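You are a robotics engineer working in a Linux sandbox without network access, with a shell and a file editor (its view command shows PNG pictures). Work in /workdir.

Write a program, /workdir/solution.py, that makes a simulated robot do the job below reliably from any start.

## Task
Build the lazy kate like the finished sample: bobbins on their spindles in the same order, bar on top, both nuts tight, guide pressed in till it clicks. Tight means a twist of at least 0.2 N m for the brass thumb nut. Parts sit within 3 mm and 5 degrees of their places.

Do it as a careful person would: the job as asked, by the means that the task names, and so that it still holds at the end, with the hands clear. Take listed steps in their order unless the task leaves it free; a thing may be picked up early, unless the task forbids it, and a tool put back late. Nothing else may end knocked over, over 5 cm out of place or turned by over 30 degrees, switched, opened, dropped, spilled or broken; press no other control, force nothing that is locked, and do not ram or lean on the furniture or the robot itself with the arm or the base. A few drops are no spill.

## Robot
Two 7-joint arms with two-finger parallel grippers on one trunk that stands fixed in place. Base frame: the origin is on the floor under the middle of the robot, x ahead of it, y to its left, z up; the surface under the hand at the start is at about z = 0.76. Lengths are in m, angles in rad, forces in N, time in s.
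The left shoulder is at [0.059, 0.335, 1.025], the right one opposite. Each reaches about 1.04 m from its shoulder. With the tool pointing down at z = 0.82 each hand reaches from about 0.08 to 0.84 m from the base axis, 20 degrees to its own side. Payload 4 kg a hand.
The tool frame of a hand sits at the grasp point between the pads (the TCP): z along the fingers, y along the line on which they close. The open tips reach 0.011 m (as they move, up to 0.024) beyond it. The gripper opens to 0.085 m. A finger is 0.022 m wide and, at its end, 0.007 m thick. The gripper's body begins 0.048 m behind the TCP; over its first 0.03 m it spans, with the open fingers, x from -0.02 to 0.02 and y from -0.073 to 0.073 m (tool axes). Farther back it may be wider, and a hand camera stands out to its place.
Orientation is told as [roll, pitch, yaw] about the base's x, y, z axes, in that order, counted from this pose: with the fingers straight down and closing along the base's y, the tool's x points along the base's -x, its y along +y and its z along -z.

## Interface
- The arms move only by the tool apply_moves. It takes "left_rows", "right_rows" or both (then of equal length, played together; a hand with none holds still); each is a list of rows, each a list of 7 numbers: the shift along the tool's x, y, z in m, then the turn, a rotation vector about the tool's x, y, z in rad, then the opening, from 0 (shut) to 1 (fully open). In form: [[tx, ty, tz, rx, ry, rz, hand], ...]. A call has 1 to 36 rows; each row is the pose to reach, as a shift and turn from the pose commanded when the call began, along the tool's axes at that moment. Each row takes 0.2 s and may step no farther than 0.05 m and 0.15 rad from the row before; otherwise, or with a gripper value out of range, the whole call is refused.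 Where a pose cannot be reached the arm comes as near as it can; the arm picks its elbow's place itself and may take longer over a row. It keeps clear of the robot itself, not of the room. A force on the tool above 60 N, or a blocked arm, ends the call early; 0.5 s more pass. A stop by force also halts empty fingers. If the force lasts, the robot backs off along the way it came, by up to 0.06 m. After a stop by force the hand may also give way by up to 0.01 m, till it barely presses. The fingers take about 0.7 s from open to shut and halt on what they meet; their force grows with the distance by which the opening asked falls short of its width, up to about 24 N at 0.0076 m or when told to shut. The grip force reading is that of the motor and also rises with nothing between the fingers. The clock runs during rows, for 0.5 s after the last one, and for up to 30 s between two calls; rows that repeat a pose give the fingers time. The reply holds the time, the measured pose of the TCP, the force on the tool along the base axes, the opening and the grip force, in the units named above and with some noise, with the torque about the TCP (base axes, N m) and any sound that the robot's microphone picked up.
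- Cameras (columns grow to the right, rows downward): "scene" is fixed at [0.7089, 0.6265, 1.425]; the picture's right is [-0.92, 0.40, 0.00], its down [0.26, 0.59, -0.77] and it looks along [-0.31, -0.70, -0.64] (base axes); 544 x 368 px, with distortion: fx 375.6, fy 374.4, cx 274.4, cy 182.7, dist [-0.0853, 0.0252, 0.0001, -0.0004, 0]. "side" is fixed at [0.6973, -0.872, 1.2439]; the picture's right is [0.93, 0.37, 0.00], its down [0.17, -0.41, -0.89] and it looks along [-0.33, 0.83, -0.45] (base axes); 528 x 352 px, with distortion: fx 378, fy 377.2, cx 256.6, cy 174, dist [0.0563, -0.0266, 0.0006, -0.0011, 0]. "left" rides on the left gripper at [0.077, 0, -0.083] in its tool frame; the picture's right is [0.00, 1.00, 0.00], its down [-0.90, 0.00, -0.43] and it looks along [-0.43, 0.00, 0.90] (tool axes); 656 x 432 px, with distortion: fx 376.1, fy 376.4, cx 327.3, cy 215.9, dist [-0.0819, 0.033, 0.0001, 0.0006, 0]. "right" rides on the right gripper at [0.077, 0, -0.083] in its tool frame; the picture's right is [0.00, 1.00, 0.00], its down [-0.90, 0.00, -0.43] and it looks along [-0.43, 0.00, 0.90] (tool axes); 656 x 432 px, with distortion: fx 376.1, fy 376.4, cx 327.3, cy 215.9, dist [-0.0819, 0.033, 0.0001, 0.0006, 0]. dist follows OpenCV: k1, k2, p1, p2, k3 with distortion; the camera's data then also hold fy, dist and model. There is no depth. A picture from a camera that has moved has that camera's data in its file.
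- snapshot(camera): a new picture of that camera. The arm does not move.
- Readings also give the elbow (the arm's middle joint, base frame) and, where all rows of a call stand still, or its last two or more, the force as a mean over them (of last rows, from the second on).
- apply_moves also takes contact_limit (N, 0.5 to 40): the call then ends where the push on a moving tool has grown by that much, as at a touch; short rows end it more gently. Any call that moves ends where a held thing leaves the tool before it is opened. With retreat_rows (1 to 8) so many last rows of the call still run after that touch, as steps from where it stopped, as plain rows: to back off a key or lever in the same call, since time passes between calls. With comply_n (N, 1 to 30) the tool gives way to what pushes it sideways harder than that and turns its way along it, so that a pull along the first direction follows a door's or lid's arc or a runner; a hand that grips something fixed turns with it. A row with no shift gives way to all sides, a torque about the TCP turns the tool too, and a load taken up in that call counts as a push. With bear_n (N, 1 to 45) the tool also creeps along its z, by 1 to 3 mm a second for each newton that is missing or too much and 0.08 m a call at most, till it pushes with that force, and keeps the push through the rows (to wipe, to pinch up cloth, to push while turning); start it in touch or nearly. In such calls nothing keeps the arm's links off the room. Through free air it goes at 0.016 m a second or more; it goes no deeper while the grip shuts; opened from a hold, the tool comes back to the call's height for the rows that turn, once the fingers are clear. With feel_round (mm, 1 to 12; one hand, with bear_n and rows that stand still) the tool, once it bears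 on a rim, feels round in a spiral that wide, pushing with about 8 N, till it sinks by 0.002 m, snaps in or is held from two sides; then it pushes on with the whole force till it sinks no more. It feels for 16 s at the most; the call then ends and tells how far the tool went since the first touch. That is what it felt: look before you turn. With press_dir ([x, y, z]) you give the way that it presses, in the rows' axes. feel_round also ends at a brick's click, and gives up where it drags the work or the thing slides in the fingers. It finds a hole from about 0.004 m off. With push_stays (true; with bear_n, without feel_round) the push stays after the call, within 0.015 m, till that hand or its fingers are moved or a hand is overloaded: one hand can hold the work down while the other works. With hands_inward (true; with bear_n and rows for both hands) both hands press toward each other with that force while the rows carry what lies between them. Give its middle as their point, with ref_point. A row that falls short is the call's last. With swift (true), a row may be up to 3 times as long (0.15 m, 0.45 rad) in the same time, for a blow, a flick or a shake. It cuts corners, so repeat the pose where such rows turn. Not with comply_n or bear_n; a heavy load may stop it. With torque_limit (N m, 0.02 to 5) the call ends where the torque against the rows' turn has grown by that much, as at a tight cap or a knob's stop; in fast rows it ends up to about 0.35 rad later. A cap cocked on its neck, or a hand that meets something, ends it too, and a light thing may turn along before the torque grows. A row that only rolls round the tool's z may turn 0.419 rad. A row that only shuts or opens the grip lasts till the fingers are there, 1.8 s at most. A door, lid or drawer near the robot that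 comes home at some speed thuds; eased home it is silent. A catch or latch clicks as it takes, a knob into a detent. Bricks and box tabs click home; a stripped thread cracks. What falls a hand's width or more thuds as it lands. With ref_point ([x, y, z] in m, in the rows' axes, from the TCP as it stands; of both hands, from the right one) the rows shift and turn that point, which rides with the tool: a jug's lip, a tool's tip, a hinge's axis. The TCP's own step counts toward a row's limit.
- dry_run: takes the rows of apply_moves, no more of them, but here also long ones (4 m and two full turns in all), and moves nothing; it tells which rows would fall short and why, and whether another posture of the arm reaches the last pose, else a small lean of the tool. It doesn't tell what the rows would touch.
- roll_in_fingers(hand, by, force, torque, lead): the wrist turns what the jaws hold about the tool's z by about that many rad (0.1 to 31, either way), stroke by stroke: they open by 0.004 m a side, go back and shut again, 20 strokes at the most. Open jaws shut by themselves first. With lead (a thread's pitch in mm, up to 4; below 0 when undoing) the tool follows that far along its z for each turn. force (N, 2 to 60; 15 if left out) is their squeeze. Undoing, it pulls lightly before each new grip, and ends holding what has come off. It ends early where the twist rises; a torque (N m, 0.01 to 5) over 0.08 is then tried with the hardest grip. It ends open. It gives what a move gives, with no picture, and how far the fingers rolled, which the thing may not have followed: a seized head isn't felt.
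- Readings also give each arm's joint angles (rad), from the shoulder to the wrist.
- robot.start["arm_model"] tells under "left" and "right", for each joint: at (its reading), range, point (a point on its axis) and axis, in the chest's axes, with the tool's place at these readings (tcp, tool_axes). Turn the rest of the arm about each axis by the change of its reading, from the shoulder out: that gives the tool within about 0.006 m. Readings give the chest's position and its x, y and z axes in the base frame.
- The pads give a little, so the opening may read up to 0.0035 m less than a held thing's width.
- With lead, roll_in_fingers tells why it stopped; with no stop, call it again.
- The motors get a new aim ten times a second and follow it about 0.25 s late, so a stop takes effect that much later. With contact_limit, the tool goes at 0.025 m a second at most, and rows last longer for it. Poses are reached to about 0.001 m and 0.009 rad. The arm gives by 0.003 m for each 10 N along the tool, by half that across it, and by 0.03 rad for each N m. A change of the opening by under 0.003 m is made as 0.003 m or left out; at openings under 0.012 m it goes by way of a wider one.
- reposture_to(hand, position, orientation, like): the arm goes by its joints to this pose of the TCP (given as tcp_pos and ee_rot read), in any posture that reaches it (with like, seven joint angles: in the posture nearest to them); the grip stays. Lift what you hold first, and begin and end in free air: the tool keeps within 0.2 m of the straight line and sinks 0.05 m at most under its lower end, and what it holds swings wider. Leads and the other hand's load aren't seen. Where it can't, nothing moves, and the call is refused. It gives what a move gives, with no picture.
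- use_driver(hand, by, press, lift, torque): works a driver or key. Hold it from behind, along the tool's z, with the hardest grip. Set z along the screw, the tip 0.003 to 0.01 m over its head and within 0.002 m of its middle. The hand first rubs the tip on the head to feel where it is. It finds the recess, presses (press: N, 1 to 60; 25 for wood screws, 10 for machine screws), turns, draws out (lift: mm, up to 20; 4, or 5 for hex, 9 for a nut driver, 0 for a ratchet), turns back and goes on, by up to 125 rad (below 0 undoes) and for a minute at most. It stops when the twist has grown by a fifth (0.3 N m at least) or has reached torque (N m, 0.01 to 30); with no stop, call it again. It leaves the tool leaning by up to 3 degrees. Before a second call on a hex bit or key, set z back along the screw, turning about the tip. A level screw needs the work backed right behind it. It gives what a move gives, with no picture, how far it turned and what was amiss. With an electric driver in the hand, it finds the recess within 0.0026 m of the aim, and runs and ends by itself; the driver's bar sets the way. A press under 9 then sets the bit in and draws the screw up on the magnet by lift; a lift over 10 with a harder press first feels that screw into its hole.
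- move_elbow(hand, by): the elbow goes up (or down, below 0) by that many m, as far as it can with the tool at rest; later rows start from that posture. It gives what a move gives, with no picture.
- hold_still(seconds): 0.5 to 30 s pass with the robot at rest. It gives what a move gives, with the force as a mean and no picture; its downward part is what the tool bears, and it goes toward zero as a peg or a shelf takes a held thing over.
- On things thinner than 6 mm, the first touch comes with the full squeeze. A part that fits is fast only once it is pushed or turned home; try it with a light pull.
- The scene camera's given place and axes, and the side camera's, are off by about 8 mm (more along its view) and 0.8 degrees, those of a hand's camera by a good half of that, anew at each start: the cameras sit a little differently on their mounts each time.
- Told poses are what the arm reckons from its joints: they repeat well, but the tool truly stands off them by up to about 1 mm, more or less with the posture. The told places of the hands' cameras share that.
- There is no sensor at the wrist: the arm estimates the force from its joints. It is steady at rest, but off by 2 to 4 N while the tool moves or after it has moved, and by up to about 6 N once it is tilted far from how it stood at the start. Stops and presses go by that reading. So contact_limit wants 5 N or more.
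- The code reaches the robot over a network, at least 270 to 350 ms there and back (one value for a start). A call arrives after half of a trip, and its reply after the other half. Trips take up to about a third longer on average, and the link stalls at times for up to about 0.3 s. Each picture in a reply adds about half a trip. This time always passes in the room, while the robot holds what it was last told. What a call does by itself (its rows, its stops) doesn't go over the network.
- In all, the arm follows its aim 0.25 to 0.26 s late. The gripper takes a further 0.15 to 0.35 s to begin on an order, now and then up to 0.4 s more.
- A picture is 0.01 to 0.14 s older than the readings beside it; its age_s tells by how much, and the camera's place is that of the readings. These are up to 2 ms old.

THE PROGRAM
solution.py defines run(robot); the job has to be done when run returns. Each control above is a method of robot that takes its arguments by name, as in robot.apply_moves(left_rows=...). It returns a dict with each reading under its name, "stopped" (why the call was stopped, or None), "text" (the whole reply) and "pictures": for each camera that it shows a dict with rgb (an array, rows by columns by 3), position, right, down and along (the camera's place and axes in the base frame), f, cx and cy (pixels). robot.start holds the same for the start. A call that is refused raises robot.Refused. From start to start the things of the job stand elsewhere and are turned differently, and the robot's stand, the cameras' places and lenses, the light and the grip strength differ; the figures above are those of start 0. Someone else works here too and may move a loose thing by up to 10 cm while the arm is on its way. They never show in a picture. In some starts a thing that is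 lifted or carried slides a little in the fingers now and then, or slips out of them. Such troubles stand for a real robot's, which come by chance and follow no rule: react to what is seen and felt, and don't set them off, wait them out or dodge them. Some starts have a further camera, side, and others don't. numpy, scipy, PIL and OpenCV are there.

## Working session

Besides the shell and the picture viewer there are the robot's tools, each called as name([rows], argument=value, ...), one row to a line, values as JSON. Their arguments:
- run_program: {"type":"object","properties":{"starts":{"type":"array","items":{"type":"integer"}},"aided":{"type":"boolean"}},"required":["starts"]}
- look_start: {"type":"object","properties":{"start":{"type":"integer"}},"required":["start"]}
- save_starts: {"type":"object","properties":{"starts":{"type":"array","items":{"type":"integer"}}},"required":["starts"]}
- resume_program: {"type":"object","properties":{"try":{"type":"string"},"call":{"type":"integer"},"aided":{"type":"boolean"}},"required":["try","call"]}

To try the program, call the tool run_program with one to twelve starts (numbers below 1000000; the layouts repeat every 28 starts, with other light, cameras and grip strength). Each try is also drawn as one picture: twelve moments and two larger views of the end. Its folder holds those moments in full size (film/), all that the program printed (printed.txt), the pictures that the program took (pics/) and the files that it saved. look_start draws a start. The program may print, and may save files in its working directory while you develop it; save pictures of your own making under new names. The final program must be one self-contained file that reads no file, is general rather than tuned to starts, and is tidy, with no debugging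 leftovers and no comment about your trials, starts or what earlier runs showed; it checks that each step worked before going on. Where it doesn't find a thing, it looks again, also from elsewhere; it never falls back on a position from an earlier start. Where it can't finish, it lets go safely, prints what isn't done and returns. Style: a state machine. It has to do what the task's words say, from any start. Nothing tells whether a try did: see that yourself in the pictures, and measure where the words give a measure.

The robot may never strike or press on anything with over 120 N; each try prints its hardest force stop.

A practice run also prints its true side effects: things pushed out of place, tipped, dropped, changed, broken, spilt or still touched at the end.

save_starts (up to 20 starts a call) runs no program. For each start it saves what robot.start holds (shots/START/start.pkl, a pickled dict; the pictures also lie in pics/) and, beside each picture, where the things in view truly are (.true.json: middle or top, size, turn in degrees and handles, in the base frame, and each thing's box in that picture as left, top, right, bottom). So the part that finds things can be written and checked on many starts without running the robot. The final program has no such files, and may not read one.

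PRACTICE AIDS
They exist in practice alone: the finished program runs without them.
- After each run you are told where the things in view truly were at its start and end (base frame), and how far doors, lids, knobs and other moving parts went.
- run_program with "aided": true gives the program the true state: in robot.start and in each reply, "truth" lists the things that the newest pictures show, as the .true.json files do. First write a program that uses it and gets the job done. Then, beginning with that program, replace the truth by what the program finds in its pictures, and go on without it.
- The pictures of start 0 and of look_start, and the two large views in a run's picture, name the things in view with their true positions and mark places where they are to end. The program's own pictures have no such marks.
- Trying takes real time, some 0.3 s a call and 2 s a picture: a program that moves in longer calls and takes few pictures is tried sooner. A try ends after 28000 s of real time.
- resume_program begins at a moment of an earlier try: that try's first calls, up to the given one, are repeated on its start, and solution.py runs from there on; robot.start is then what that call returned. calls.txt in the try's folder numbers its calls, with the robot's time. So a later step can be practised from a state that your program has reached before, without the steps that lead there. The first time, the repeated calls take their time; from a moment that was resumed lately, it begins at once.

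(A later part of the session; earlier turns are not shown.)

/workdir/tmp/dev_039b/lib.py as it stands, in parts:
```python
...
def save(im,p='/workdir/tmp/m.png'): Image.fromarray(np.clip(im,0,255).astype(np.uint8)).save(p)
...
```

```bash
cd /workdir && sed -n 1080,1500p solution.py
```

```text
    keys = Rotation.from_matrix([pose.R for pose in by_way_of(arm, start, goal)])
    length = 1.25 * norm((goal.p - start.p)[:2]) + 0.03
    shares = np.linspace(0, 1, 3 + int(max(length / 0.016, (keys[1:] * keys[:-1].inv()).magnitude().sum() / 0.1)))
    turns = Slerp(np.linspace(0, 1, len(keys)), keys)(shares).as_matrix()
    cloud = np.vstack([load, gripper_points(round(arm.width, 3))[::2]]) @ turns.swapaxes(1, 2)
    hang = cloud[:, :len(load), 2].min(1)
    vias = itertools.product(np.arange(max(start.p[0], goal.p[0]), edge + 0.03, -0.03), np.arange(-0.6, 0.7, 0.04))
    options = []
    for via, last_leg in itertools.product([start.p[:2], *vias], (0.0, 0.05)):
        corners = np.array([start.p[:2], via, goal.p[:2] - [last_leg, 0.0], goal.p[:2]])
        way = np.append(0.0, np.cumsum(norm(np.diff(corners, axis=0)) + 1e-6))
        if way[-1] < length + 0.05:
            track = np.column_stack([np.interp(shares * way[-1], way, corners[:, i]) for i in range(2)])
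            needed = (heights[cells(track[:, None] + cloud[..., :2])] - cloud[..., 2]).max(1)
            z = np.maximum.accumulate(np.maximum(np.maximum(needed, np.append(needed[1:], 0.0)), start.p[2]))
            exposure = np.interp(track[:, 0] - edge, (0.03, 0.12, 0.19, 0.22), (2.5, 1.0, 1.0, 3.0))
            risk = exposure * (0.02 + np.minimum(z + hang - TABLE, 0.12))
            places = np.column_stack([track, z])
            options.append((risk @ norm(np.diff([start.p, *places], axis=0)), list(map(Pose, places, turns))))
    poses = cheapest(options, lambda poses: 0.0005 * max(map(arm.strain, poses[::3])))[1]
    return along_route([start, poses[0], *poses, goal], 0.02, 0.12) if poses else []


def plan_route(arm, goal, things, opening):
    """Poses that lead up, across and down to the goal, as low as leaves room to spare; none if there is no way."""
    start = arm.aim
    points = gripper_points(round(opening, 3))
    if arm.held:
        points = np.vstack([points, arm.held.surface(0.007)])
    at_ends = min(clearance(points, [pose], things, 0.012) for pose in (start, goal)) - 0.002
    margin = np.clip(min(min(FARTHEST - reach, reach - NEAREST)
                         for reach in (norm(arm.to_wrist(pose)) for pose in (start, goal))), 0.0, 0.02)
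    best = -np.inf, None
    for z in np.arange(max(start.p[2], goal.p[2]), 1.22, 0.02):
        tops = [arm.within_reach(Pose(at_height(pose.p, z), pose.R), margin) for pose in by_way_of(arm, start, goal)]
        legs = [[arm.within_reach(pose, margin) for pose in along_route(leg, 0.016, 0.06)]
                for leg in ([start, tops[0]], tops, [tops[-1], goal])]
        spare = min(clearance(points, legs[1], things) - 0.022, clearance(points, legs[0] + legs[2], things) - at_ends)
        if spare > best[0]:
            best = spare, legs
        if spare >= 0:
            break
    return [pose for leg in best[1] for pose in leg[::-2][::-1]] if best[0] > -0.018 else []


# ---------------------------------------------------------------- what stands where

Resting = namedtuple("Resting", "height outline_heights axes freedom")
FLAT, UNEVEN, ASKEW = on_table(height=0.0007), on_table(height=0.003, lean=0.03), on_table(height=0.008, lean=0.15)
LEAST_SHARE = {"sample": 0.45, "stand": 0.5, "bobbin": 0.6, "bar": 0.55, "spindle": 0.6, "nut": 0.55, "guide": 0.5}
HOLDERS = {"spindle": "stand", "guide": "stand", "bobbin": "spindle"}


def lying(radius):
    return Resting(radius, [radius], LYING, on_table(height=0.0007, lean=0.005))


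def on_board(*restings):
    return [Resting(height + BOARD, np.add(outline, BOARD), *rest) for height, outline, *rest in restings]


LAID_OUT = {
    "sample": [Resting(BOARD, [BOARD], UPRIGHT, FLAT)],
    "stand": [Resting(STAND, [STAND], UPRIGHT, FLAT)],
    "bobbin": [Resting(0.049, [0.098], UPRIGHT, FLAT)],
    "bar": [Resting(0.007, [0.014], UPRIGHT, FLAT)],
    "spindle": [Resting(0.080, [0.153], UPRIGHT, on_table(height=0.001, lean=0.015))],
    "nut": [Resting(0.008, [0.016], UPRIGHT, FLAT), Resting(0.008, [0.012], TURNED_OVER, FLAT)],
    "guide": [*[Resting(height, [height + 0.028], UPRIGHT, on_table(height=0.007, lean=0.05))
                for height in (0.028, 0.044)], lying(0.0095), Resting(0.028, [0.04], TURNED_OVER, FLAT)],
}
FALLEN = {
    "bobbin": [lying(0.026), *on_board(lying(0.026), *LAID_OUT["bobbin"]),
               Resting(0.042, [0.032, 0.052], turn([0.0, 1.2, 0.0]), ASKEW)],
    "bar": [Resting(0.013, [0.026], LYING, ASKEW), Resting(0.015, [0.01, 0.024], turn([0.0, 0.8, 0.0]), ASKEW),
            Resting(0.027, [0.019, 0.034, 0.049], turn([0.16, 0.0, 0.0]), ASKEW),
            *on_board(*LAID_OUT["bar"], Resting(0.013, [0.026], LYING, UNEVEN))],
    "spindle": [lying(0.005), *on_board(lying(0.005)),
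                Resting(0.023, [0.01, 0.023, 0.036], turn([0.0, 1.31, 0.0]), ASKEW)],
    "nut": [lying(0.0133), *on_board(*LAID_OUT["nut"], lying(0.0133))],
    "guide": [*on_board(lying(0.0095), Resting(0.028, [0.056], UPRIGHT, UNEVEN)),
              *[Resting(0.023, [0.016, 0.032], turn([0.0, lean, 0.0]), ASKEW) for lean in (1.0, 2.15)]],
}


class Seat:
    """A place on the base and the part that belongs there."""

    def __init__(self, name, kind, place):
        self.name, self.kind, self.home = name, kind, np.array(place, float)
        self.thread = None
        self.tried = self.filled = False
        self.fast = kind not in ("nut", "guide")
        self.setbacks, self.bumps, self.turned = 0, 0, 0.0
        self.failed_plans = []

    def untried(self, ranking, count=6):
        """The first few plans that are unlike those that have failed here."""
        def is_new(plan):
            return all(plan.arm is not old.arm or norm(plan.grasp.p - old.grasp.p) > 0.015
                       or norm(turn_of(plan.grasp.R @ old.grasp.R.T)) > 0.18 for old in self.failed_plans)

        return itertools.islice(filter(is_new, (plan for _, plan in ranking)), count)

    def travel_left(self, ahead=0.0):
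        """How far a nut stands above the bar, once it has been turned further by that angle."""
        return NUT_TRAVEL * max(0.0, 1 - (self.turned + ahead) / THREAD_ANGLE) if self.kind == "nut" else 0.0

    @property
    def place(self):
        return Pose(self.home + self.travel_left() * UP, UPRIGHT)


def is_possible(thing, others, depth):
    """Whether the thing rests on something and reaches no deeper into anything but what it is stuck in or on."""
    points = thing.surface(0.01)
    if any(other.kind == thing.kind and other.distance(thing.pose.p) < 0.002 for other in others):
        return False
    gaps = [(other.kind, other.distance(points).min()) for other in others]
    holder = HOLDERS.get(thing.kind) if is_upright(thing.pose) else None
    return (min([points[:, 2].min() - TABLE, *[gap for _, gap in gaps]]) < depth + 0.005
            and all(gap > -depth for kind, gap in gaps if kind != holder))


def best_nearby(thing, views, others, freedom):
    """The best of many quick fits from places round the thing's own, turned every way if it is short and lies."""
    clearest = [view for view, _ in sorted(outlines(thing, views, others), key=lambda pair: -len(pair[1].points))[:4]]
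    spin, count = (1.1, 42) if thing.radius < 0.04 and not is_upright(thing.pose) else (0.0, 20)
    starts = [Pose(thing.pose.p + 0.013 * np.sqrt(k / count) * heading(2.4 * k), turn(k * spin * UP) @ thing.pose.R)
              for k in range(count)]
    fits = [fit(thing.at(start), clearest, others, freedom, (8, 4, 2)) for start in starts]
    return thing.at(max(fits, key=lambda result: result.share).pose)


def fit_at_rest(thing, views, others, freedom):
    """The fit from this start; when they lie, a guide is tried end for end too and a spindle along its line."""
    first = fit(thing, views, others, freedom, (6, 4, 3, 2) if is_upright(thing.pose) else (10, 6, 4, 3, 2))
    if is_upright(thing.pose) or first.share < 0.45:
        return first
    alike = {"guide": [turned_about(first.pose, to_world(first.pose, 0.008 * UP), np.pi * UP)],
             "spindle": [shifted(first.pose, along * first.pose.R[:, 2]) for along in (-0.024, -0.012, 0.012, 0.024)]}
    fits = [first, *[fit(thing.at(pose), views, others, freedom, (6, 4, 3, 2)) for pose in alike.get(thing.kind, [])]]
    return max(fits, key=lambda result: result.share * result.points)


def search(kind, restings, wanted, views, known, area, hints=(), doubted=(), thread=None, closely=0):
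    """Up to the wanted number of things of this kind that the views bear out, the clearest first."""
    fits, found = [], []
    for resting in restings if wanted else ():
        pose = Pose((TABLE + resting.height) * UP, resting.axes)
        model = Thing(kind, pose, None if is_upright(pose) else fallen_shape(kind, thread))
        poses = candidates(model, np.add(resting.outline_heights, TABLE), views, known, area, 50)
        alike = [hint for hint in hints if abs(hint.p[2] - pose.p[2]) + 0.01 * abs(hint.R[2, 2] - pose.R[2, 2]) < 0.005]
        starts = (model.at(pose) for pose in alike + poses if is_possible(model.at(pose), known, 0.009))
        starts = list(itertools.islice(starts, len(alike) + wanted + (30 if closely else 8)))
        for start in starts + [best_nearby(start, views, known, resting.freedom) for start in starts[:closely]]:
            result = fit_at_rest(start, views, known, resting.freedom)
            doubts = sum(part.kind == kind and part.distance(result.pose.p) < 0.008 for part in doubted)
            margin, weight = result.share - LEAST_SHARE[kind], 0.5 ** doubts * (0.6 if resting.freedom is ASKEW else 1)
            if margin > (0.0 if closely else 0.15 * doubts) and result.witnesses >= 2:
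                fits.append((weight * (margin + 0.1) * min(result.witnesses, 6), model.at(result.pose)))
    for _, thing in sorted(fits, key=lambda pair: -pair[0]):
        if len(found) < wanted and is_possible(thing, known + found, 0.004):
            found.append(thing)
    return found


class Bench:
    """What is known of the things on the table."""

    def __init__(self):
        self.base = None
        self.fixtures, self.loose, self.doubted = [], [], []
        sides = ("right", "middle", "left")
        self.seats = [*[Seat(f"{side} spindle", "spindle", (0, y, 0.054)) for side, y in zip(sides, SLOTS)],
                      *[Seat(f"{side} bobbin", "bobbin", (0, y, 0.049)) for side, y in zip(sides, SLOTS)],
                      Seat("top bar", "bar", (0, 0, POST + 0.007)),
                      *[Seat(f"{side} nut", "nut", (0, y, POST + 0.022)) for side, y in zip(sides[::2], STUDS)],
                      Seat("thread guide", "guide", (-GUIDE_AHEAD, 0, 0.012))]

    def pose_of(self, seat):
        return compose(self.base.pose, seat.place)

    def things(self, without=None):
        built = [Thing(seat.kind, self.pose_of(seat)) for seat in self.seats if seat.filled and seat is not without]
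        return [thing for thing in [self.base, *self.fixtures, *self.loose, *built] if thing and thing is not without]

    @property
    def edge(self):
        return self.base.pose.p[0] - TABLE_AHEAD

    def free_spots(self, things):
        """A few places on the table with room between them and the things."""
        offsets = itertools.product((-0.17, -0.145, -0.12, -0.09, -0.06), np.arange(-0.4, 0.5, 0.025), [0.01 - BOARD])
        spots = self.base.pose.p + np.array(list(offsets))
        room = np.min([spots[:, 0] - self.edge - 0.02, *[thing.distance(spots) for thing in things]], axis=0)
        chosen = []
        for spot in spots[np.argsort(0.04 * norm(spots - self.base.pose.p) - np.minimum(room, 0.07))]:
            if len(chosen) < 6 and all(norm(spot - other) > 0.08 for other in chosen):
                chosen.append(spot)
        return chosen

    def off_the_edge(self, arm, tool):
        """The tool pose, shifted to a free spot if the held part could topple off the table from there."""
        part, things = compose(tool, arm.held.pose), self.things()
        points = np.vstack([gripper_points(FULL_OPENING), arm.held.surface(0.01)])
        for spot in self.free_spots(things) if part.p[0] < self.edge + 0.08 else ():
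            moved = shifted(tool, at_height(spot - part.p, 0.0))
            if spot[0] > self.edge + 0.08 and arm.strain(moved) < np.inf and clearance(points, [moved], things) > 0.008:
                return moved
        return tool

    def ways_to_fill(self, seat, arms):
        """Plans that bring a part to the seat; else that turn it over, clear its neighbours away or draw it out."""
        parts, place = self.parts_for(seat), self.pose_of(seat)
        if not parts:
            raise StepFailed("the part was not found")
        parts = [part for part in parts if not is_upright(part.pose)] or parts
        for part in parts:
            part.room_wanted = 0.004 * seat.bumps
        direct = [plan_transfers(arms, part, place, self.things(part)) for part in parts]
        yield from seat.untried(heapq.merge(*direct, key=lambda pair: pair[0]), 6 * len(parts))
        for part in parts:
            others = self.things(part)
            yield from seat.untried(plan_detours(arms, part, place, others, self.free_spots(others), self.edge))
        points = np.vstack([part.surface(0.01) for part in parts])
        room = [Thing("room", Pose(part.pose.p, UPRIGHT), [rod(0.12, (-0.1, 0.1))]) for part in parts]
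        for gap, part in by_cost((part.distance(points).min() - 0.7 * (part.surface(0.01)[:, 2].max() - TABLE), part)
                                 for part in self.loose if part not in parts):
            others = self.things(part)
            if gap < 0.02:
                layings = plan_layings(arms, part, others, self.free_spots(others + room), self.edge)
                yield from seat.untried((cost, plan) for cost, (plan, _) in layings)
        for part in parts:
            if part.kind in ("bar", "nut") or not is_upright(part.pose):
                yield from seat.untried(plan_drags(arms, part, self.things(part), self.edge))

    def open_seats(self, kind):
        return [seat for seat in self.seats if seat.kind == kind and not seat.filled]

    def fit_base(self, views, extras, freedom, reaches=(8, 4, 2, 2)):
        """Fits the base together with all that is built on it."""
        built = [solid.moved(seat.place.p) for seat in self.seats if seat.filled for solid in SHAPES[seat.kind]]
        whole = Thing("base", self.base.pose, self.base.solids + built)
        return fit(whole, views, self.fixtures + self.loose + extras, freedom, reaches)

    def glimpse_base(self, view, extras, freedom):
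        """Where one view has the base, if it shows enough of it near its known place."""
        for reaches, least_share in (((5, 3, 2), 0.6), ((12, 7, 3, 2), 0.65)):
            seen = self.fit_base([view], extras, freedom, reaches)
            if seen.share > least_share and seen.points >= 40:
                return seen.pose
        return None

    def find_base(self, views):
        level = TABLE + BOARD
        poses = candidates(Thing("base", Pose(level * UP, UPRIGHT)), [level], views, [], WORK_AREA, 4)
        shares = [max(result.share * min(1.0, result.points / 120) for result in fit_singly(Thing("base", pose), views))
                  for pose in poses]
        if max(shares, default=0.0) < 0.5:
            raise StepFailed("the base was not found")
        self.base = Thing("base", poses[np.argmax(shares)])

    def follow_base(self, views):
        """Brings the base's place up to date; it may have been nudged or moved."""
        if self.fit_base(views, [], FLAT).share < 0.5:
            self.find_base(views)
        self.base.pose = self.fit_base(views, [], FLAT).pose

    def shows_part_on(self, seat, views, extras=()):
        place = self.pose_of(seat)
        result = fit(Thing(seat.kind, place), views, [*self.things(seat), *extras],
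                     on_table(0.002, 0.01, 0.003, 0.02), (8, 4, 2, 2))
        return result.share > 0.45 and norm(result.pose.p - place.p) < 0.0045

    def take_stock(self, views):
        """Finds the sample, the spindle stand and every part that is not on the base yet, fallen ones last."""
        before, self.fixtures, self.loose = self.fixtures + self.loose, [], []
        area = (self.edge + np.array([-0.01, 0.435]), WORK_AREA[1])
        hints = {kind: [thing.pose for thing in before if thing.kind == kind] for kind in LAID_OUT}
        for kind in ("sample", "stand"):
            found = search(kind, LAID_OUT[kind], 1, views, self.things(), area, hints[kind])
            self.fixtures += found or [thing for thing in before if thing.kind == kind]
        hints["spindle"] += [compose(stand.pose, Pose(np.array([0, y, 0.048]), UPRIGHT))
                             for stand in self.fixtures if stand.kind == "stand" for y in STAND_SLOTS]
        for kind in FALLEN:
            untouched = sum(not seat.tried for seat in self.open_seats(kind))
            self.loose += search(kind, LAID_OUT[kind], untouched, views, self.things(), area, hints[kind], self.doubted)
        self.tell_threads(views)
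        for seat in self.seats:
            rivals = [seat] if seat.kind == "bobbin" else self.open_seats(seat.kind)
            if not seat.filled and len(self.parts_for(seat)) < len(rivals):
                self.loose += self.find_fallen(seat, views, area, hints[seat.kind])
                self.tell_threads(views)

    def find_fallen(self, seat, views, area, hints):
        """The part for this seat, however it lies; a bobbin may also have dropped on to another spindle."""
        if seat.kind == "bobbin":
            for other in self.open_seats("bobbin"):
                bobbin = Thing("bobbin", self.pose_of(other))
                if self.shows_part_on(other, views) and is_possible(bobbin, self.things(), 0.004):
                    return [bobbin]
            if seat.thread is None:
                return []
        return search(seat.kind, LAID_OUT[seat.kind] + FALLEN[seat.kind], 1, views, self.things(), area,
                      hints, self.doubted, seat.thread, closely=3)

    def tell_threads(self, views):
        """Notes the colours of the loose bobbins and of those in the sample."""
        for part in self.loose:
            if part.kind == "bobbin":
                part.thread = thread_colour(part.pose, views, self.things(part))
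        for seat, sample in itertools.product(self.open_seats("bobbin"), self.fixtures):
            if sample.kind == "sample" and seat.thread is None:
                rest = Thing("sample", sample.pose, sample.solids[:-len(SLOTS)])
                beside = [Thing("bobbin", compose(sample.pose, other.place))
                          for other in self.seats if other.kind == "bobbin" and other is not seat]
                seat.thread = thread_colour(compose(sample.pose, seat.place), views,
                                            self.things(sample) + [rest] + beside)

    def parts_for(self, seat):
        """The loose parts that would do for the seat; a bobbin has to match the sample's."""
        parts = [part for part in self.loose if part.kind == seat.kind]
        if seat.kind != "bobbin":
            return parts
        seats = [other for other in self.seats if other.kind == "bobbin"]
        if any(other.thread is None for other in seats):
            return []
        return [part for part in parts if part.thread is not None
                and min(seats, key=lambda other: norm(other.thread - part.thread)) is seat]


# ---------------------------------------------------------------- parts in the hand

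def between_pads(kind, in_hand):
    """The pose in the hand once the pads have centred and squared the part."""
    axis = long_axis(kind, in_hand)
    return Pose(in_hand.p * [1, 0, 1], turn_onto(axis, axis * [1, 0, 1]) @ in_hand.R)


def pad_point(tool, kind):
    return to_world(tool, [0.0, 0.0, finger_reach(GRIP_WIDTH[kind]) - 0.015])


def in_fingers(tool, part):
    """Spread of the ways in which a held part may be off: it can slide and swing between the pads."""
    shifts, turns = tool.R * [0.003, 0.001, 0.003], tool.R * [0.01, 0.06, 0.01]
    lever = part.pose.p - pad_point(tool, part.kind)
    return np.block([[shifts, np.cross(turns.T, lever).T], [np.zeros((3, 3)), turns]])


def knowledge(part, freedom, eye, others):
    """What a view from this eye tells about the ways in which the part may be off."""
    pixel = 1 / 376
    outline = outline_of(part, eye, others, pixel)
    points = to_world(part.pose, outline.points)
    effect = np.hstack([outline.outward, np.cross(points - part.pose.p, outline.outward)]) @ freedom
    effect /= 3 * pixel * norm(points - eye)[:, None]
    return effect.T @ effect


def plan_watch(observer, tool, part, target, eyes, things):
    """Poses for the free hand, first those that leave least doubt about the lower end of the part in the other."""
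    freedom, points = in_fingers(tool, part), gripper_points(FULL_OPENING)
    known = np.eye(6) + sum(knowledge(part, freedom, eye, things) for eye in eyes)
    end = freedom[:3] + np.cross(freedom[3:].T, (lowest_point(part) - part.pose.p[2]) * UP).T
    options = []
    for azimuth, tilt, distance in itertools.product(ALL_ROUND, (0.7, 0.95, 1.2), (0.28, 0.35)):
        pose = view_pose(target, azimuth, tilt, distance)
        eye = to_world(pose, CAMERA_PLACE)
        is_new = all(norm(unit(eye - target) - unit(used - target)) > 0.4 for used in eyes)
        if is_new and observer.strain(pose) < 2.0 and clearance(points, [pose], things + [part]) > 0.03:
            gain = knowledge(part, freedom, eye, things)
            doubt = np.sqrt(np.trace(end @ np.linalg.solve(known + gain, end.T)))
            options.append((2000 * doubt + observer.strain(pose), pose))
    return [pose for _, pose in sorted(options, key=lambda pair: pair[0])]


def fit_held(part, tool, views, others):
    """Fits the held part; it counts as having slid or swung far in the fingers only if that fits clearly better."""
    best = first = fit(part, views, others, in_fingers(tool, part), (8, 4, 2, 2))
    pivot, least_share = pad_point(tool, part.kind), first.share + (0.06 if part.kind == "spindle" else 0.2)
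    swings = (0.0, 0.12, -0.12, 0.28, -0.28) + (0.44, -0.44, 0.6, -0.6, 0.76, -0.76) * bool(first.share < 0.4)
    for drop, swing in itertools.product((0.0, 0.007, 0.014, 0.021, -0.007), swings):
        if best.share > 0.93 or least_share > 1:
            break
        start = part.at(turned_about(shifted(part.pose, -drop * UP), pivot, swing * tool.R[:, 1]))
        result = fit(start, views, others, in_fingers(tool, start), (8, 4, 2, 2))
        if result.share > max(best.share, least_share) and result.share * result.points > first.share * first.points:
            best = result
    return best


# ---------------------------------------------------------------- the job

TIGHT, MOST_TWIST, PRESSING_FORCE, DRAGGING_FORCE = 0.2, 0.5, 30, 6
LEAST_DEPTH = {"spindle": 0.006, "bobbin": 0.012, "bar": 0.011, "nut": 0.004, "guide": 0.006}
SPINDLE_GIVE = 0.005
MOST_SETBACKS = 8


class BadHold(StepFailed):
    """The part has to be taken anew."""


class Builder:
    """The state machine: each state is a method that returns the next one."""

    def __init__(self, robot):
        self.robot = robot
        self.arms = [Arm(robot, "left"), Arm(robot, "right")]
        self.bench = Bench()
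        self.sweeps, self.fresh_views, self.doubts = 0, [], []
        self.seat = self.bench.seats[0]
        self.plan = self.trouble = None
        self.nut = self.stroke = None
        self.base_seen = False
        self.retries = self.misses = self.resisted = 0

    def run(self):
```

```bash
cd /workdir && sed -n 1500,1950p solution.py
```

```text
    def run(self):
        state = self.get_ready
        while state:
            try:
                state = state()
            except (StepFailed, self.robot.Refused, ValueError) as trouble:
                print(f"{self.seat.name}: {trouble}")
                self.trouble = trouble
                self.seat.setbacks += 1
                if self.seat.setbacks <= MOST_SETBACKS + 2:
                    state = self.recover
                else:
                    state = None if state == self.give_up else self.give_up
        undone = [seat.name for seat in self.bench.seats if not (seat.filled and seat.fast)]
        print("; ".join(["Not done: " + ", ".join(undone) if undone else "The lazy kate is built", *self.doubts]))

    # -------- helpers

    def other(self, arm):
        return self.arms[1 - self.arms.index(arm)]

    def obstacles(self, arm):
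        other = self.other(arm)
        return self.bench.things() + [other.gripper, other.wrist] + ([other.load] if other.held else [])

    def try_going(self, arm, goal):
        """Goes to the goal if there is a clear way that the arm can follow."""
        if norm(goal.p - arm.aim.p) + norm(turn_of(goal.R @ arm.aim.R.T)) < 0.005:
            return True
        route = plan_carry(arm, goal, self.bench.things(), self.bench.edge) if arm.held else []
        if not (route and arm.can_follow(route)):
            route = plan_route(arm, goal, self.obstacles(arm), max(arm.width, arm.opening))
            if not (route and arm.can_follow(route)):
                return False
        arm.travel(route)
        arm.keep_elbow_up()
        return True

    def go(self, arm, goal):
        self.park(self.other(arm))
        if not self.try_going(arm, goal):
            self.park(arm)
            if not self.try_going(arm, goal):
                raise StepFailed(f"there is no clear way for the {arm.name} hand")

    def park(self, arm):
        """Withdraws a hand to its ready pose and posture, if need be once the other has made way."""
        other = self.other(arm)
        if norm(arm.ready.p - arm.aim.p) < 0.02 and not arm.is_contorted:
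            return
        if not (self.try_going(arm, arm.ready)
                or (not other.held and self.try_going(other, other.ready) and self.try_going(arm, arm.ready))):
            arm.rise(max(0.0, 1.15 - arm.aim.p[2]))
            arm.reposture()
        elif arm.is_contorted:
            arm.reposture()

    def look_from(self, arm, poses):
        if not self.other(arm).held:
            self.park(self.other(arm))
        arm.opening = FULL_OPENING
        return [arm.look() for pose in poses if self.try_going(arm, arm.within_reach(pose, 0.02))]

    def sweep(self, middle, distances, zigzag):
        """Views from above, at these distances to each side of the middle, each time from other places."""
        shift = 0.04 * heading(2.4 * self.sweeps)[:2] * (self.sweeps > 1)
        self.sweeps += 1
        views = []
        for arm in self.arms[::-1]:
            stops = [np.array([*(middle + shift + [zigzag * (-1) ** (i + self.sweeps), arm.side * distance]), TABLE])
                     for i, distance in enumerate(distances)]
            views += self.look_from(arm, [view_pose(stop, 0.0, 0.52, 0.41, 0.0) for stop in stops])
        return views

    def look_round_base(self, arm):
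        middle = self.bench.base.pose.p - [0.016, 0.0, 0.0]
        ahead = bearing(middle - arm.shoulder)
        angles = ((0.9, 0.6, 0.17), (0.0, 0.35, 0.3), (-0.9, 0.6, 0.17), (0.0, 0.8, 0.0))
        return self.look_from(arm, [view_pose(middle, ahead + aside, tilt, 0.32, lead) for aside, tilt, lead in angles])

    def own_view(self):
        """The working hand's view, which also tells where the base stands for this hand."""
        arm, view = self.arm, self.arm.look()
        seen = self.bench.glimpse_base(view, [arm.load] if arm.held else [], on_table(0.002, 0.006, 0.0007))
        self.base_seen = seen is not None
        if seen:
            self.bench.base.pose = seen
        return view

    def side_view(self):
        """The free hand's view, tied to where the working hand has the base."""
        arm, view = self.arm, self.other(self.arm).look()
        seen = self.bench.glimpse_base(view, [arm.gripper] + ([arm.load] if arm.held else []),
                                       on_table(0.003, 0.01, 0.0015, 0.003))
        if seen:
            view.told, view.slack = compose(compose(self.bench.base.pose, inverse(seen)), view.told), 0.0003
            self.base_seen = True
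        return view

    def seated_pose(self):
        """Where the working hand has to be for the held part to sit on its seat."""
        arm, bench = self.arm, self.bench
        seated = plan_seating(arm, arm.held.kind, arm.held.pose, bench.pose_of(self.seat), bench.things(), arm.aim)[1]
        if seated is None:
            raise BadHold("the part cannot be seated as it is held")
        return seated

    def in_view(self):
        """The tool pose above the seat at which the held part stands out against the table."""
        height = ENTRY[self.seat.kind] + (0.045 if self.seat.kind == "spindle" else SLIDE)
        return self.arm.within_reach(shifted(self.seated_pose(), height * UP))

    def locate_held(self):
        """Measures how the part sits in the fingers, as seen by its own hand and by the free one from some sides."""
        arm, observer, part = self.arm, self.other(self.arm), self.arm.load
        things, target = self.bench.things() + [arm.gripper], (part.pose.p + self.bench.pose_of(self.seat).p) / 2
        wrists = [arm.wrist, arm.wrist.at(self.seated_pose())]
        views, observer.opening = [self.own_view()], FULL_OPENING
        if part.kind == "spindle":
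            part, views = Thing("spindle", part.pose, HANGING_SPINDLE), []
        for looks in range(3):
            poses = plan_watch(observer, arm.pose, part, target, [view.camera.p for view in views], things + wrists)
            if any(self.try_going(observer, pose) for pose in poses[:12]):
                views.append(self.side_view())
            if looks:
                result = fit_held(part, arm.pose, views, things)
                if self.base_seen and result.share > 0.55 and result.witnesses >= 2:
                    break
        if not self.base_seen:
            raise StepFailed("the base is not where it was")
        if result.share < 0.45:
            raise BadHold("the part is not in the fingers as it was taken")
        arm.held.pose = compose(inverse(arm.pose), result.pose)

    def round_nut(self, angle, ahead=0.0):
        """The tool pose on the nut at that angle of the stroke, once the nut has been turned further by ahead."""
        return shifted(turned_about(self.stroke[0], self.nut.pose.p, -angle * UP), self.seat.travel_left(ahead) * UP)

    def twist(self, begin, end, step, limit):
        """Turns the nut through a part of the stroke and lets go; tells whether it resisted with that torque."""
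        def angle():
            return wrap(bearing(self.stroke[0].R[:, 1]) - bearing(arm.pose.R[:, 1]) - 1.5) + 1.5

        def steps(first, last, size):
            return np.linspace(first, last, int(abs(last - first) / size + 0.99) + 1)[1:]

        arm, seat = self.arm, self.seat
        arm.travel([self.round_nut(a) for a in steps(angle(), begin, STROKE_STEP)] or [self.round_nut(begin)])
        self.close_on("nut")
        resisted = arm.play([self.round_nut(a, a - begin) for a in steps(begin, end, step)], torque_limit=limit)
        seat.turned += angle() - begin
        arm.grip(release_opening("nut"))
        return resisted

    def close_on(self, kind):
        self.arm.grip(0.0)
        if not (-0.01 if kind == "bobbin" else -0.005) < self.arm.width - GRIP_WIDTH[kind] < 0.004:
            raise StepFailed(f"the fingers did not close on the {kind}")

    # -------- states

    def get_ready(self):
        for arm in self.arms:
            arm.move(Pose(at_height(arm.aim.p, max(1.12, arm.aim.p[2])), arm.aim.R))
            arm.reposture()
        return self.find_base

    def find_base(self):
        self.bench.find_base(self.sweep(np.array([0.66, 0.0]), (0.2, 0.07) if self.sweeps else (0.1,), 0.0))
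        return self.calibrate

    def calibrate(self):
        for arm in self.arms:
            views = self.look_round_base(arm)
            result = calibrate(arm.mount_error, self.bench.base, views)
            if result.share < 0.6 or result.witnesses < 3:
                arm.mount_error[:], self.bench.base = 0.0, None
                raise StepFailed(f"the {arm.name} camera could not be tied to the base")
            self.bench.base.pose = result.pose
            self.fresh_views += views
        return self.survey

    def survey(self):
        views = self.fresh_views or self.look_round_base(self.arm)
        self.fresh_views = []
        views += self.sweep(self.bench.base.pose.p[:2] + [-0.09, 0.04], (0.41, 0.29, 0.17, 0.05), 0.05)
        self.bench.follow_base(views)
        if self.seat.tried:
            self.seat.filled = self.bench.shows_part_on(self.seat, views)
        self.bench.take_stock(views)
        return self.choose

    def choose(self):
        bench = self.bench
        unfinished = [seat for seat in bench.seats if not (seat.filled and seat.fast)]
        if not unfinished:
            return self.finish
        self.seat, self.plan = unfinished[0], None
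        if self.seat.filled:
            return self.reach_nut if self.seat.kind == "nut" else self.press_on_top
        self.seat.turned = 0.0
        for arm in (self.arm, self.other(self.arm), self.arm):
            self.park(arm)
        for plan in bench.ways_to_fill(self.seat, self.arms):
            arm = plan.arm
            above = [arm.within_reach(Pose(at_height(pose.p, 1.0), pose.R), 0.01) for pose in (plan.grasp, plan.goal)]
            way = [*by_way_of(arm, arm.aim, above[0]), plan.grasp, *by_way_of(arm, *above), plan.goal]
            if (plan_route(arm, drawn_up(plan.grasp, APPROACH), self.obstacles(arm), plan.opening)
                    and arm.can_follow(along_route(way, 0.1, 0.3))):
                self.plan, self.arm = plan, arm
                return self.approach
        self.seat.failed_plans = []
        raise StepFailed("the part cannot be reached")

    def approach(self):
        """Goes above the part and corrects the plan by what the hand sees from there."""
        arm, plan, part = self.arm, self.plan, self.plan.part
        arm.opening = plan.opening
        self.go(arm, drawn_up(plan.grasp, APPROACH))
        is_round = part.kind != "bar" and is_upright(part.pose)
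        freedom = on_table(0.003, 0.001 if is_round else 0.03, 0.0005, 0.003)
        result = fit(part, [arm.look()], self.bench.things(part), freedom, (10, 5, 3, 2))
        if result.points < 25:
            result = result._replace(pose=part.pose)
        elif result.share < (0.5 if is_upright(part.pose) else 0.35):
            self.bench.doubted.append(part)
            raise StepFailed("the part is not where it was")
        change = compose(result.pose, inverse(part.pose))
        grasp, part.pose = compose(change, plan.grasp), result.pose
        goal = compose(change, plan.goal) if plan.purpose == "drag" else plan.goal
        self.plan = plan._replace(grasp=grasp, part_pose=compose(change, plan.part_pose), goal=goal)
        arm.settle(drawn_up(grasp, APPROACH), grasp.p)
        return self.drag if plan.purpose == "drag" else self.pick

    def pick(self):
        """Takes the part; for a spindle that lies, the fingertips first feel their way down to what it lies on."""
        arm, plan, part = self.arm, self.plan, self.plan.part
        if arm.move(plan.grasp, 0.01, contact_limit=8) and norm(arm.pose.p - plan.grasp.p) > 0.003:
            self.seat.bumps += 1
            raise StepFailed("the fingers met something on the way down")
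        if part.kind == "spindle" and not is_upright(part.pose):
            growth = (finger_reach(plan.opening) - finger_reach(0.0)) * plan.grasp.R[2, 2]
            arm.move(drawn_up(arm.aim, -0.006 - growth), 0.001, contact_limit=5)
            arm.move(drawn_up(arm.aim, 0.0005 + growth))
        self.bench.doubted.append(part)
        self.close_on(part.kind)
        arm.held = Thing(part.kind, between_pads(part.kind, compose(inverse(arm.pose), plan.part_pose)))
        self.bench.doubted.remove(part)
        self.bench.loose.remove(part)
        self.retries = self.misses = self.seat.bumps = 0
        arm.play([shifted(arm.aim, z * UP) for z in (0.003, 0.008, 0.014)])
        return self.set_down if plan.purpose == "lay" else self.carry

    def set_down(self):
        """Lays the part on the table, to be taken anew."""
        arm, plan = self.arm, self.plan
        self.go(arm, shifted(plan.goal, 0.015 * UP))
        arm.move(plan.goal, 0.003, contact_limit=7)
        self.bench.loose.append(arm.load)
        arm.held = None
        arm.grip(plan.opening)
        arm.rise(0.05)
        self.seat.setbacks += 0.5
        return self.survey if self.seat.setbacks <= MOST_SETBACKS else self.finish

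    def drag(self):
        """Draws a part that cannot be grasped into the open; a bar on its side tips flat on the way."""
        arm, plan = self.arm, self.plan
        arm.move(plan.grasp, 0.004, contact_limit=7)
        arm.bear_down(DRAGGING_FORCE)
        arm.move(shifted(arm.aim, plan.goal.p - plan.grasp.p), 0.0015, bear_n=DRAGGING_FORCE, press_dir=arm.downward)
        arm.rise(0.05)
        self.seat.setbacks += 1
        return self.survey if self.seat.setbacks <= MOST_SETBACKS else self.finish

    def carry(self):
        self.seat.tried = True
        self.go(self.arm, self.in_view())
        return self.line_up

    def line_up(self):
        arm, kind = self.arm, self.seat.kind
        self.locate_held()
        if norm(turn_of(self.in_view().R @ arm.pose.R.T)) > 0.08:
            self.misses += 1
            if self.misses > 4:
                raise BadHold("the part does not keep its place in the fingers")
            return self.carry
        seated = self.seated_pose()
        hover = shifted(seated, (ENTRY[kind] + HOVER) * UP)
        hovering = arm.held.at(compose(hover, arm.held.pose))
        if not arm.can_follow(along_route([arm.aim, hover, shifted(seated, -0.005 * UP)], 0.02, 0.1)):
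            self.park(self.other(arm))
        arm.settle(hover, at_height(hovering.pose.p, lowest_point(hovering)))
        self.plan = self.plan._replace(goal=seated)
        return self.insert

    def insert(self):
        arm, kind, seated = self.arm, self.seat.kind, self.plan.goal
        rise = release_rise(kind, seated, self.bench.things())[0] - 0.002 * (kind == "nut")

        def is_on():
            return ENTRY[kind] - (arm.pose.p[2] - seated.p[2]) > least_depth

        arm.heard, least_depth = "", LEAST_DEPTH[kind]
        arm.move(shifted(seated, rise * UP), 0.004, contact_limit=7)
        if not is_on():
            arm.bear_down(10, feel_round=4)
            if is_on():
                arm.move(Pose(at_height(arm.aim.p, seated.p[2] + rise), arm.aim.R), 0.004, contact_limit=7)
            least_depth += SPINDLE_GIVE * (kind == "spindle")
        if not is_on():
            arm.travel(between(arm.aim, self.in_view(), 0.006, 0.05))
            self.misses += 1
            if self.misses > 2:
                raise StepFailed("the part does not go on")
            return self.line_up
        return self.press if kind == "guide" and seated.R[2, 2] < -0.35 else self.release

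    def press(self):
        self.arm.bear_down(PRESSING_FORCE)
        self.arm.bear_down(2)
        self.seat.fast = "snap" in self.arm.heard or "click" in self.arm.heard
        return self.release

    def release(self):
        arm = self.arm
        arm.held = None
        arm.grip(release_opening(self.seat.kind))
        arm.rise(0.06)
        return self.check

    def check(self):
        bench, seat = self.bench, self.seat
        if not (bench.shows_part_on(seat, [self.own_view(), self.side_view()], [self.arm.gripper])
                or bench.shows_part_on(seat, self.look_round_base(self.arm))):
            raise StepFailed("the part does not sit in its place")
        seat.filled = True
        return self.choose

    def press_on_top(self):
        """Presses a guide that stands in its hole but has not clicked with the shut fingertips."""
        arm, top = self.arm, to_world(self.bench.pose_of(self.seat), [0.0, 0.0, 0.028])
        on_top = touching(top, bearing(top - arm.shoulder) / 2, 0.6)
        self.seat.setbacks += 1
        if self.seat.setbacks > MOST_SETBACKS:
            return self.finish
        arm.opening = 0.0
        self.go(arm, shifted(on_top, 0.04 * UP))
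        arm.move(on_top, 0.004, contact_limit=7)
        return self.press

    def reach_nut(self):
        """Brings the hand that has most room for turning round the nut, centred by its own camera."""
        bench, seat = self.bench, self.seat
        nut = Thing("nut", bench.pose_of(seat))
        home = nut.at(shifted(nut.pose, -seat.travel_left() * UP))
        arm, stroke = max([(arm, plan_stroke(arm, home, bench.things(seat))) for arm in self.arms],
                          key=lambda pair: len(pair[1]))
        if len(stroke) < 3:
            raise StepFailed("there is no room to turn the nut")
        self.arm, self.resisted = arm, 0
        self.park(arm)
        arm.opening = release_opening("nut")
        self.go(arm, shifted(stroke[len(stroke) // 2], 0.05 * UP))
        seen = fit(nut, [arm.look()], bench.things(seat), on_table(0.002, 0.001), (8, 4, 2, 2))
        if seen.share < 0.5:
            raise StepFailed("the nut is not on its stud")
        shift = at_height(seen.pose.p - nut.pose.p, 0.0)
        self.nut, self.stroke = home.at(shifted(home.pose, shift)), [shifted(pose, shift) for pose in stroke]
        middle = self.round_nut(STROKE_STEP * (len(stroke) // 2))
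        arm.settle(shifted(middle, 0.02 * UP), self.nut.pose.p)
        arm.move(middle, 0.01)
        return self.turn_nut

    def turn_nut(self):
        """One stroke; once the nut is down, the fingers slip on it with all the twist that they can give."""
        span = STROKE_STEP * (len(self.stroke) - 1)
        begin = 0.0 if self.seat.turned < THREAD_ANGLE else max(0.0, span / 2 - 0.6)
        self.twist(begin, span - begin, STROKE_STEP, MOST_TWIST)
        return self.try_nut if self.seat.turned > THREAD_ANGLE else self.turn_nut

    def try_nut(self):
        """The nut counts as tight once it has twice withstood a short, slow turn with the twist that is asked for."""
        seat, middle = self.seat, STROKE_STEP * (len(self.stroke) - 1) / 2
        self.resisted += self.twist(middle - 0.14, middle + 0.14, 0.04, TIGHT)
        if self.resisted < 2 and seat.turned < THREAD_ANGLE + 4 * np.pi:
            return self.turn_nut
        self.arm.rise(0.05)
        if self.resisted < 2:
            if not self.bench.shows_part_on(seat, self.look_round_base(self.arm)):
                seat.turned = 0.0
                raise StepFailed("the nut has not come down on the bar")
            self.doubts.append(f"the twist of the {seat.name} could not be felt")
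        seat.fast = True
        return self.choose

    def recover(self):
        """Frees the hands and picks the way to go on."""
        for arm in self.arms:
            arm.aim = arm.pose
            if not arm.held and arm.opening < arm.width + 0.003:
                arm.grip(min(FULL_OPENING, arm.width + 0.012))
        given_up = self.seat.setbacks > MOST_SETBACKS
        if self.arm.held:
            self.retries += 1
            is_stuck = given_up or self.retries > 2 or self.plan.purpose == "lay" or isinstance(self.trouble, BadHold)
            return self.put_back if is_stuck else self.find_again
        if self.plan:
            self.seat.failed_plans.append(self.plan)
        self.park(self.arm)
        return self.finish if given_up else self.survey if self.bench.base else self.find_base

    def find_again(self):
        """With the part still in the hand and out of the way, the free hand looks for the base."""
        self.go(self.arm, shifted(self.plan.grasp, 0.04 * UP))
        self.bench.follow_base(self.look_round_base(self.other(self.arm)))
        return self.carry

    def put_back(self):
        """Puts the part down where it came from, or farther from the table's edge."""
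        arm = self.arm
        place = compose(self.plan.part_pose, inverse(arm.held.pose))
        if arm.strain(place) == np.inf or place.R[2, 2] > -0.3:
            place = self.plan.grasp
        place = self.bench.off_the_edge(arm, place)
        self.go(arm, shifted(place, 0.04 * UP))
        if arm.move(place, 0.004, contact_limit=7) and arm.pose.p[2] > place.p[2] + 0.015:
            arm.bear_down(10, feel_round=4)
        arm.held = None
        return self.recover

    def give_up(self):
        """With no way left to put it back, a held part is lowered until it rests on something and let go there."""
        arm = self.arm
        arm.aim = arm.pose
        if arm.held:
            arm.move(shifted(arm.aim, (TABLE - lowest_point(arm.load)) * UP), 0.004, contact_limit=7)
            arm.held = None
        arm.grip(min(FULL_OPENING, arm.width + 0.012))
        arm.rise(0.1)
        return None

    def finish(self):
        for arm in self.arms:
            self.park(arm)
        return None


def run(robot):
    Builder(robot).run()
```

```bash
cd /workdir && for s in 450 457 461; do echo "== $s"; awk '{print $1,$2,$4}' runs/043_start$s/calls.txt | grep -n snapshot | awk '{printf "%s@%s ", $1, $2}' | sed 's/[0-9]*://g' | fold -w 200 | tail -8; echo; done; grep -v "apply_moves$\|dry_run$\|snapshot$" runs/043_start461/calls.txt | head -20
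```

```text
== 450
7@21.9 12@31.5 15@39.5 18@43.3 21@47.2 24@51.1 29@62.5 32@66.3 35@70.2 38@74.1 41@79.2 44@82.4 47@85.7 50@88.9 55@98.1 58@101.3 61@104.6 64@107.8 70@149.9 79@168.7 82@174.7 85@179.8 92@189.7 93@190.2 
102@216.7 112@236.6 115@242.8 118@248.6 124@257.1 125@257.6 134@285.2 144@304.9 147@311.6 150@318.0 156@332.0 159@339.1 162@345.4 168@354.4 169@354.9 178@388.3 186@408.7 189@414.4 192@417.8 201@434.1 
202@434.6 211@457.0 220@479.0 223@484.9 227@494.2 236@509.9 237@510.4 246@535.2 256@558.6 259@564.8 262@568.7 268@580.5 269@581.0 278@613.4 286@632.6 289@638.9 292@643.2 301@655.7 302@656.3 312@693.0 
320@710.5 323@717.1 326@722.9 334@733.3 335@733.9 343@759.8 458@1038.4 471@1066.5 474@1070.4 477@1074.2 480@1078.2 485@1087.6 488@1090.9 491@1094.1 494@1097.3 499@1106.0 502@1109.2 505@1112.4 508@1115
.7 514@1149.0 522@1167.8 525@1175.2 528@1179.8 534@1187.5 535@1188.0 543@1215.8 644@1486.1 654@1505.0 657@1511.4 660@1515.9 670@1544.0 671@1544.6 
== 457
7@23.1 12@32.8 15@41.0 18@44.9 21@48.7 24@53.0 29@63.7 32@67.6 35@71.6 38@75.5 41@80.4 44@83.7 47@86.9 50@90.2 55@99.3 58@102.5 61@105.8 64@109.0 70@150.4 78@169.0 81@175.0 84@179.5 93@192.8 94@193.3 
100@208.8 103@213.0 106@216.8 109@220.9 116@243.1 126@263.5 129@269.8 133@274.1 139@283.1 140@283.6 145@293.1 148@297.1 151@300.9 154@304.9 160@315.8 167@333.0 170@339.6 173@346.9 181@358.5 182@359.1 
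191@382.6 199@403.1 202@408.6 205@412.4 213@428.6 214@429.1 222@447.4 230@470.0 233@476.0 236@479.7 245@496.7 246@497.2 254@520.7 264@540.8 267@546.2 270@550.0 275@559.8 278@564.4 281@568.8 287@582.3 
288@582.8 296@604.1 304@623.6 307@630.2 310@639.2 317@650.5 318@651.0 327@681.3 337@705.2 340@709.1 343@713.0 346@717.0 349@722.3 352@725.6 355@728.8 358@732.1 363@741.3 366@744.6 369@747.9 372@751.1 
378@781.9 388@801.3 391@807.0 394@810.9 405@826.7 406@827.2 413@843.9 494@1079.9 505@1105.1 508@1112.1 511@1115.9 520@1130.2 521@1130.8 529@1152.2 609@1384.8 616@1399.0 619@1402.9 622@1406.7 625@1410.
9 630@1419.9 633@1423.2 636@1426.6 639@1429.9 645@1442.8 648@1446.0 651@1449.4 654@1452.7 660@1479.1 671@1503.4 674@1510.1 677@1521.4 685@1537.7 686@1538.3 
== 461
7@22.6 12@32.1 15@39.6 18@43.5 21@47.2 24@51.2 31@63.1 34@66.3 39@75.2 42@78.4 45@86.7 48@90.5 51@94.3 54@98.2 59@108.8 62@112.6 65@116.4 68@120.4 71@125.7 74@128.9 77@132.1 80@135.3 85@143.0 88@146.2
 91@149.5 94@152.7 101@199.1 112@221.6 115@227.2 118@231.3 127@244.1 128@244.6 133@253.4 136@257.2 139@261.1 142@264.9 149@281.2 156@297.0 159@302.8 162@306.6 170@334.7 171@335.2 177@348.1 180@351.9 1
83@355.6 186@359.4 193@375.6 200@389.4 203@393.2 206@397.0 209@401.3 214@410.2 217@413.4 220@416.6 223@419.8 228@428.8 231@432.0 234@435.1 237@438.3 243@475.2 250@489.2 253@494.8 256@499.0 262@507.9 2
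63@508.4 268@517.8 271@521.6 274@525.4 277@529.3 283@541.8 293@567.0 296@572.2 299@575.6 305@589.2 306@589.7 315@616.1 325@636.9 328@642.3 331@646.0 340@662.1 341@662.6 349@682.7 356@695.9 359@699.7 3
62@703.5 365@707.5 370@716.0 373@719.4 376@722.6 379@725.8 384@733.7 387@736.9 390@740.1 393@743.3 399@780.4 408@802.5 411@812.7 414@818.2 421@833.2 422@833.7 431@864.8 442@887.6 445@893.4 448@897.5 4
57@911.0 458@911.5 466@929.8 476@948.4 479@954.8 482@958.7 488@966.5 489@967.0 497@986.6 574@1213.1 585@1235.7 588@1242.4 591@1246.4 597@1253.8 598@1254.3 605@1270.1 685@1509.1 694@1529.0 697@1536.1 7
00@1540.7 711@1565.8 712@1566.4 717@1575.3 720@1579.2 723@1583.0 726@1586.8 733@1600.3 736@1604.1 739@1607.9 742@1611.8 745@1616.5 748@1619.8 751@1623.0 754@1626.2 759@1634.7 762@1637.9 765@1641.1 768
@1644.3 
2 10.0 s reposture_to
4 17.8 s reposture_to
97 191.8 s reposture_to
145 275.2 s reposture_to
174 344.2 s reposture_to
189 369.4 s reposture_to
311 604.9 s reposture_to
427 855.3 s reposture_to
494 981.1 s reposture_to
```

```bash
cd /workdir && python3 - <<'E'
import glob
from PIL import Image, ImageDraw
items=[(461,711),(461,712),(461,717),(461,720),(450,343),(450,458),(450,471),(450,474),(457,327),(457,337),(457,340),(457,378)]
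W,H=480,316
M=Image.new('RGB',(W*4,H*3))
for i,(s,c) in enumerate(items):
    f=glob.glob(f'runs/043_start{s}/pics/{c:03d}_*.png')
    if not f: continue
    im=Image.open(f[0]).convert('RGB').resize((W,H),Image.LANCZOS)
    ImageDraw.Draw(im).text((4,4),f'{s} '+f[0].split('/')[-1],fill=(0,255,0))
    M.paste(im,((i%4)*W,(i//4)*H))
M.save('tmp/setbacks_043.png')
E
sed -n 450,470p runs/043_start450/calls.txt; sed -n 325,337p runs/043_start457/calls.txt
```

```text
450 1020.8 s apply_moves
451 1022.4 s apply_moves
452 1024.4 s apply_moves
453 1024.8 s dry_run
454 1030.0 s apply_moves
455 1030.7 s dry_run
456 1031.0 s dry_run
457 1038.1 s apply_moves
458 1038.4 s snapshot
459 1039.8 s apply_moves
460 1041.0 s apply_moves
461 1042.2 s apply_moves
462 1043.4 s apply_moves
463 1047.0 s apply_moves
464 1049.0 s apply_moves
465 1050.7 s apply_moves
466 1052.3 s apply_moves
467 1052.7 s dry_run
468 1059.5 s apply_moves
469 1059.8 s dry_run
470 1066.2 s apply_moves
325 674.4 s dry_run
326 681.0 s apply_moves
327 681.3 s snapshot
328 682.8 s apply_moves
329 686.5 s apply_moves
330 688.3 s apply_moves
331 690.0 s apply_moves
332 691.6 s apply_moves
333 692.0 s dry_run
334 698.5 s apply_moves
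335 698.8 s dry_run
336 704.9 s apply_moves
337 705.2 s snapshot
```

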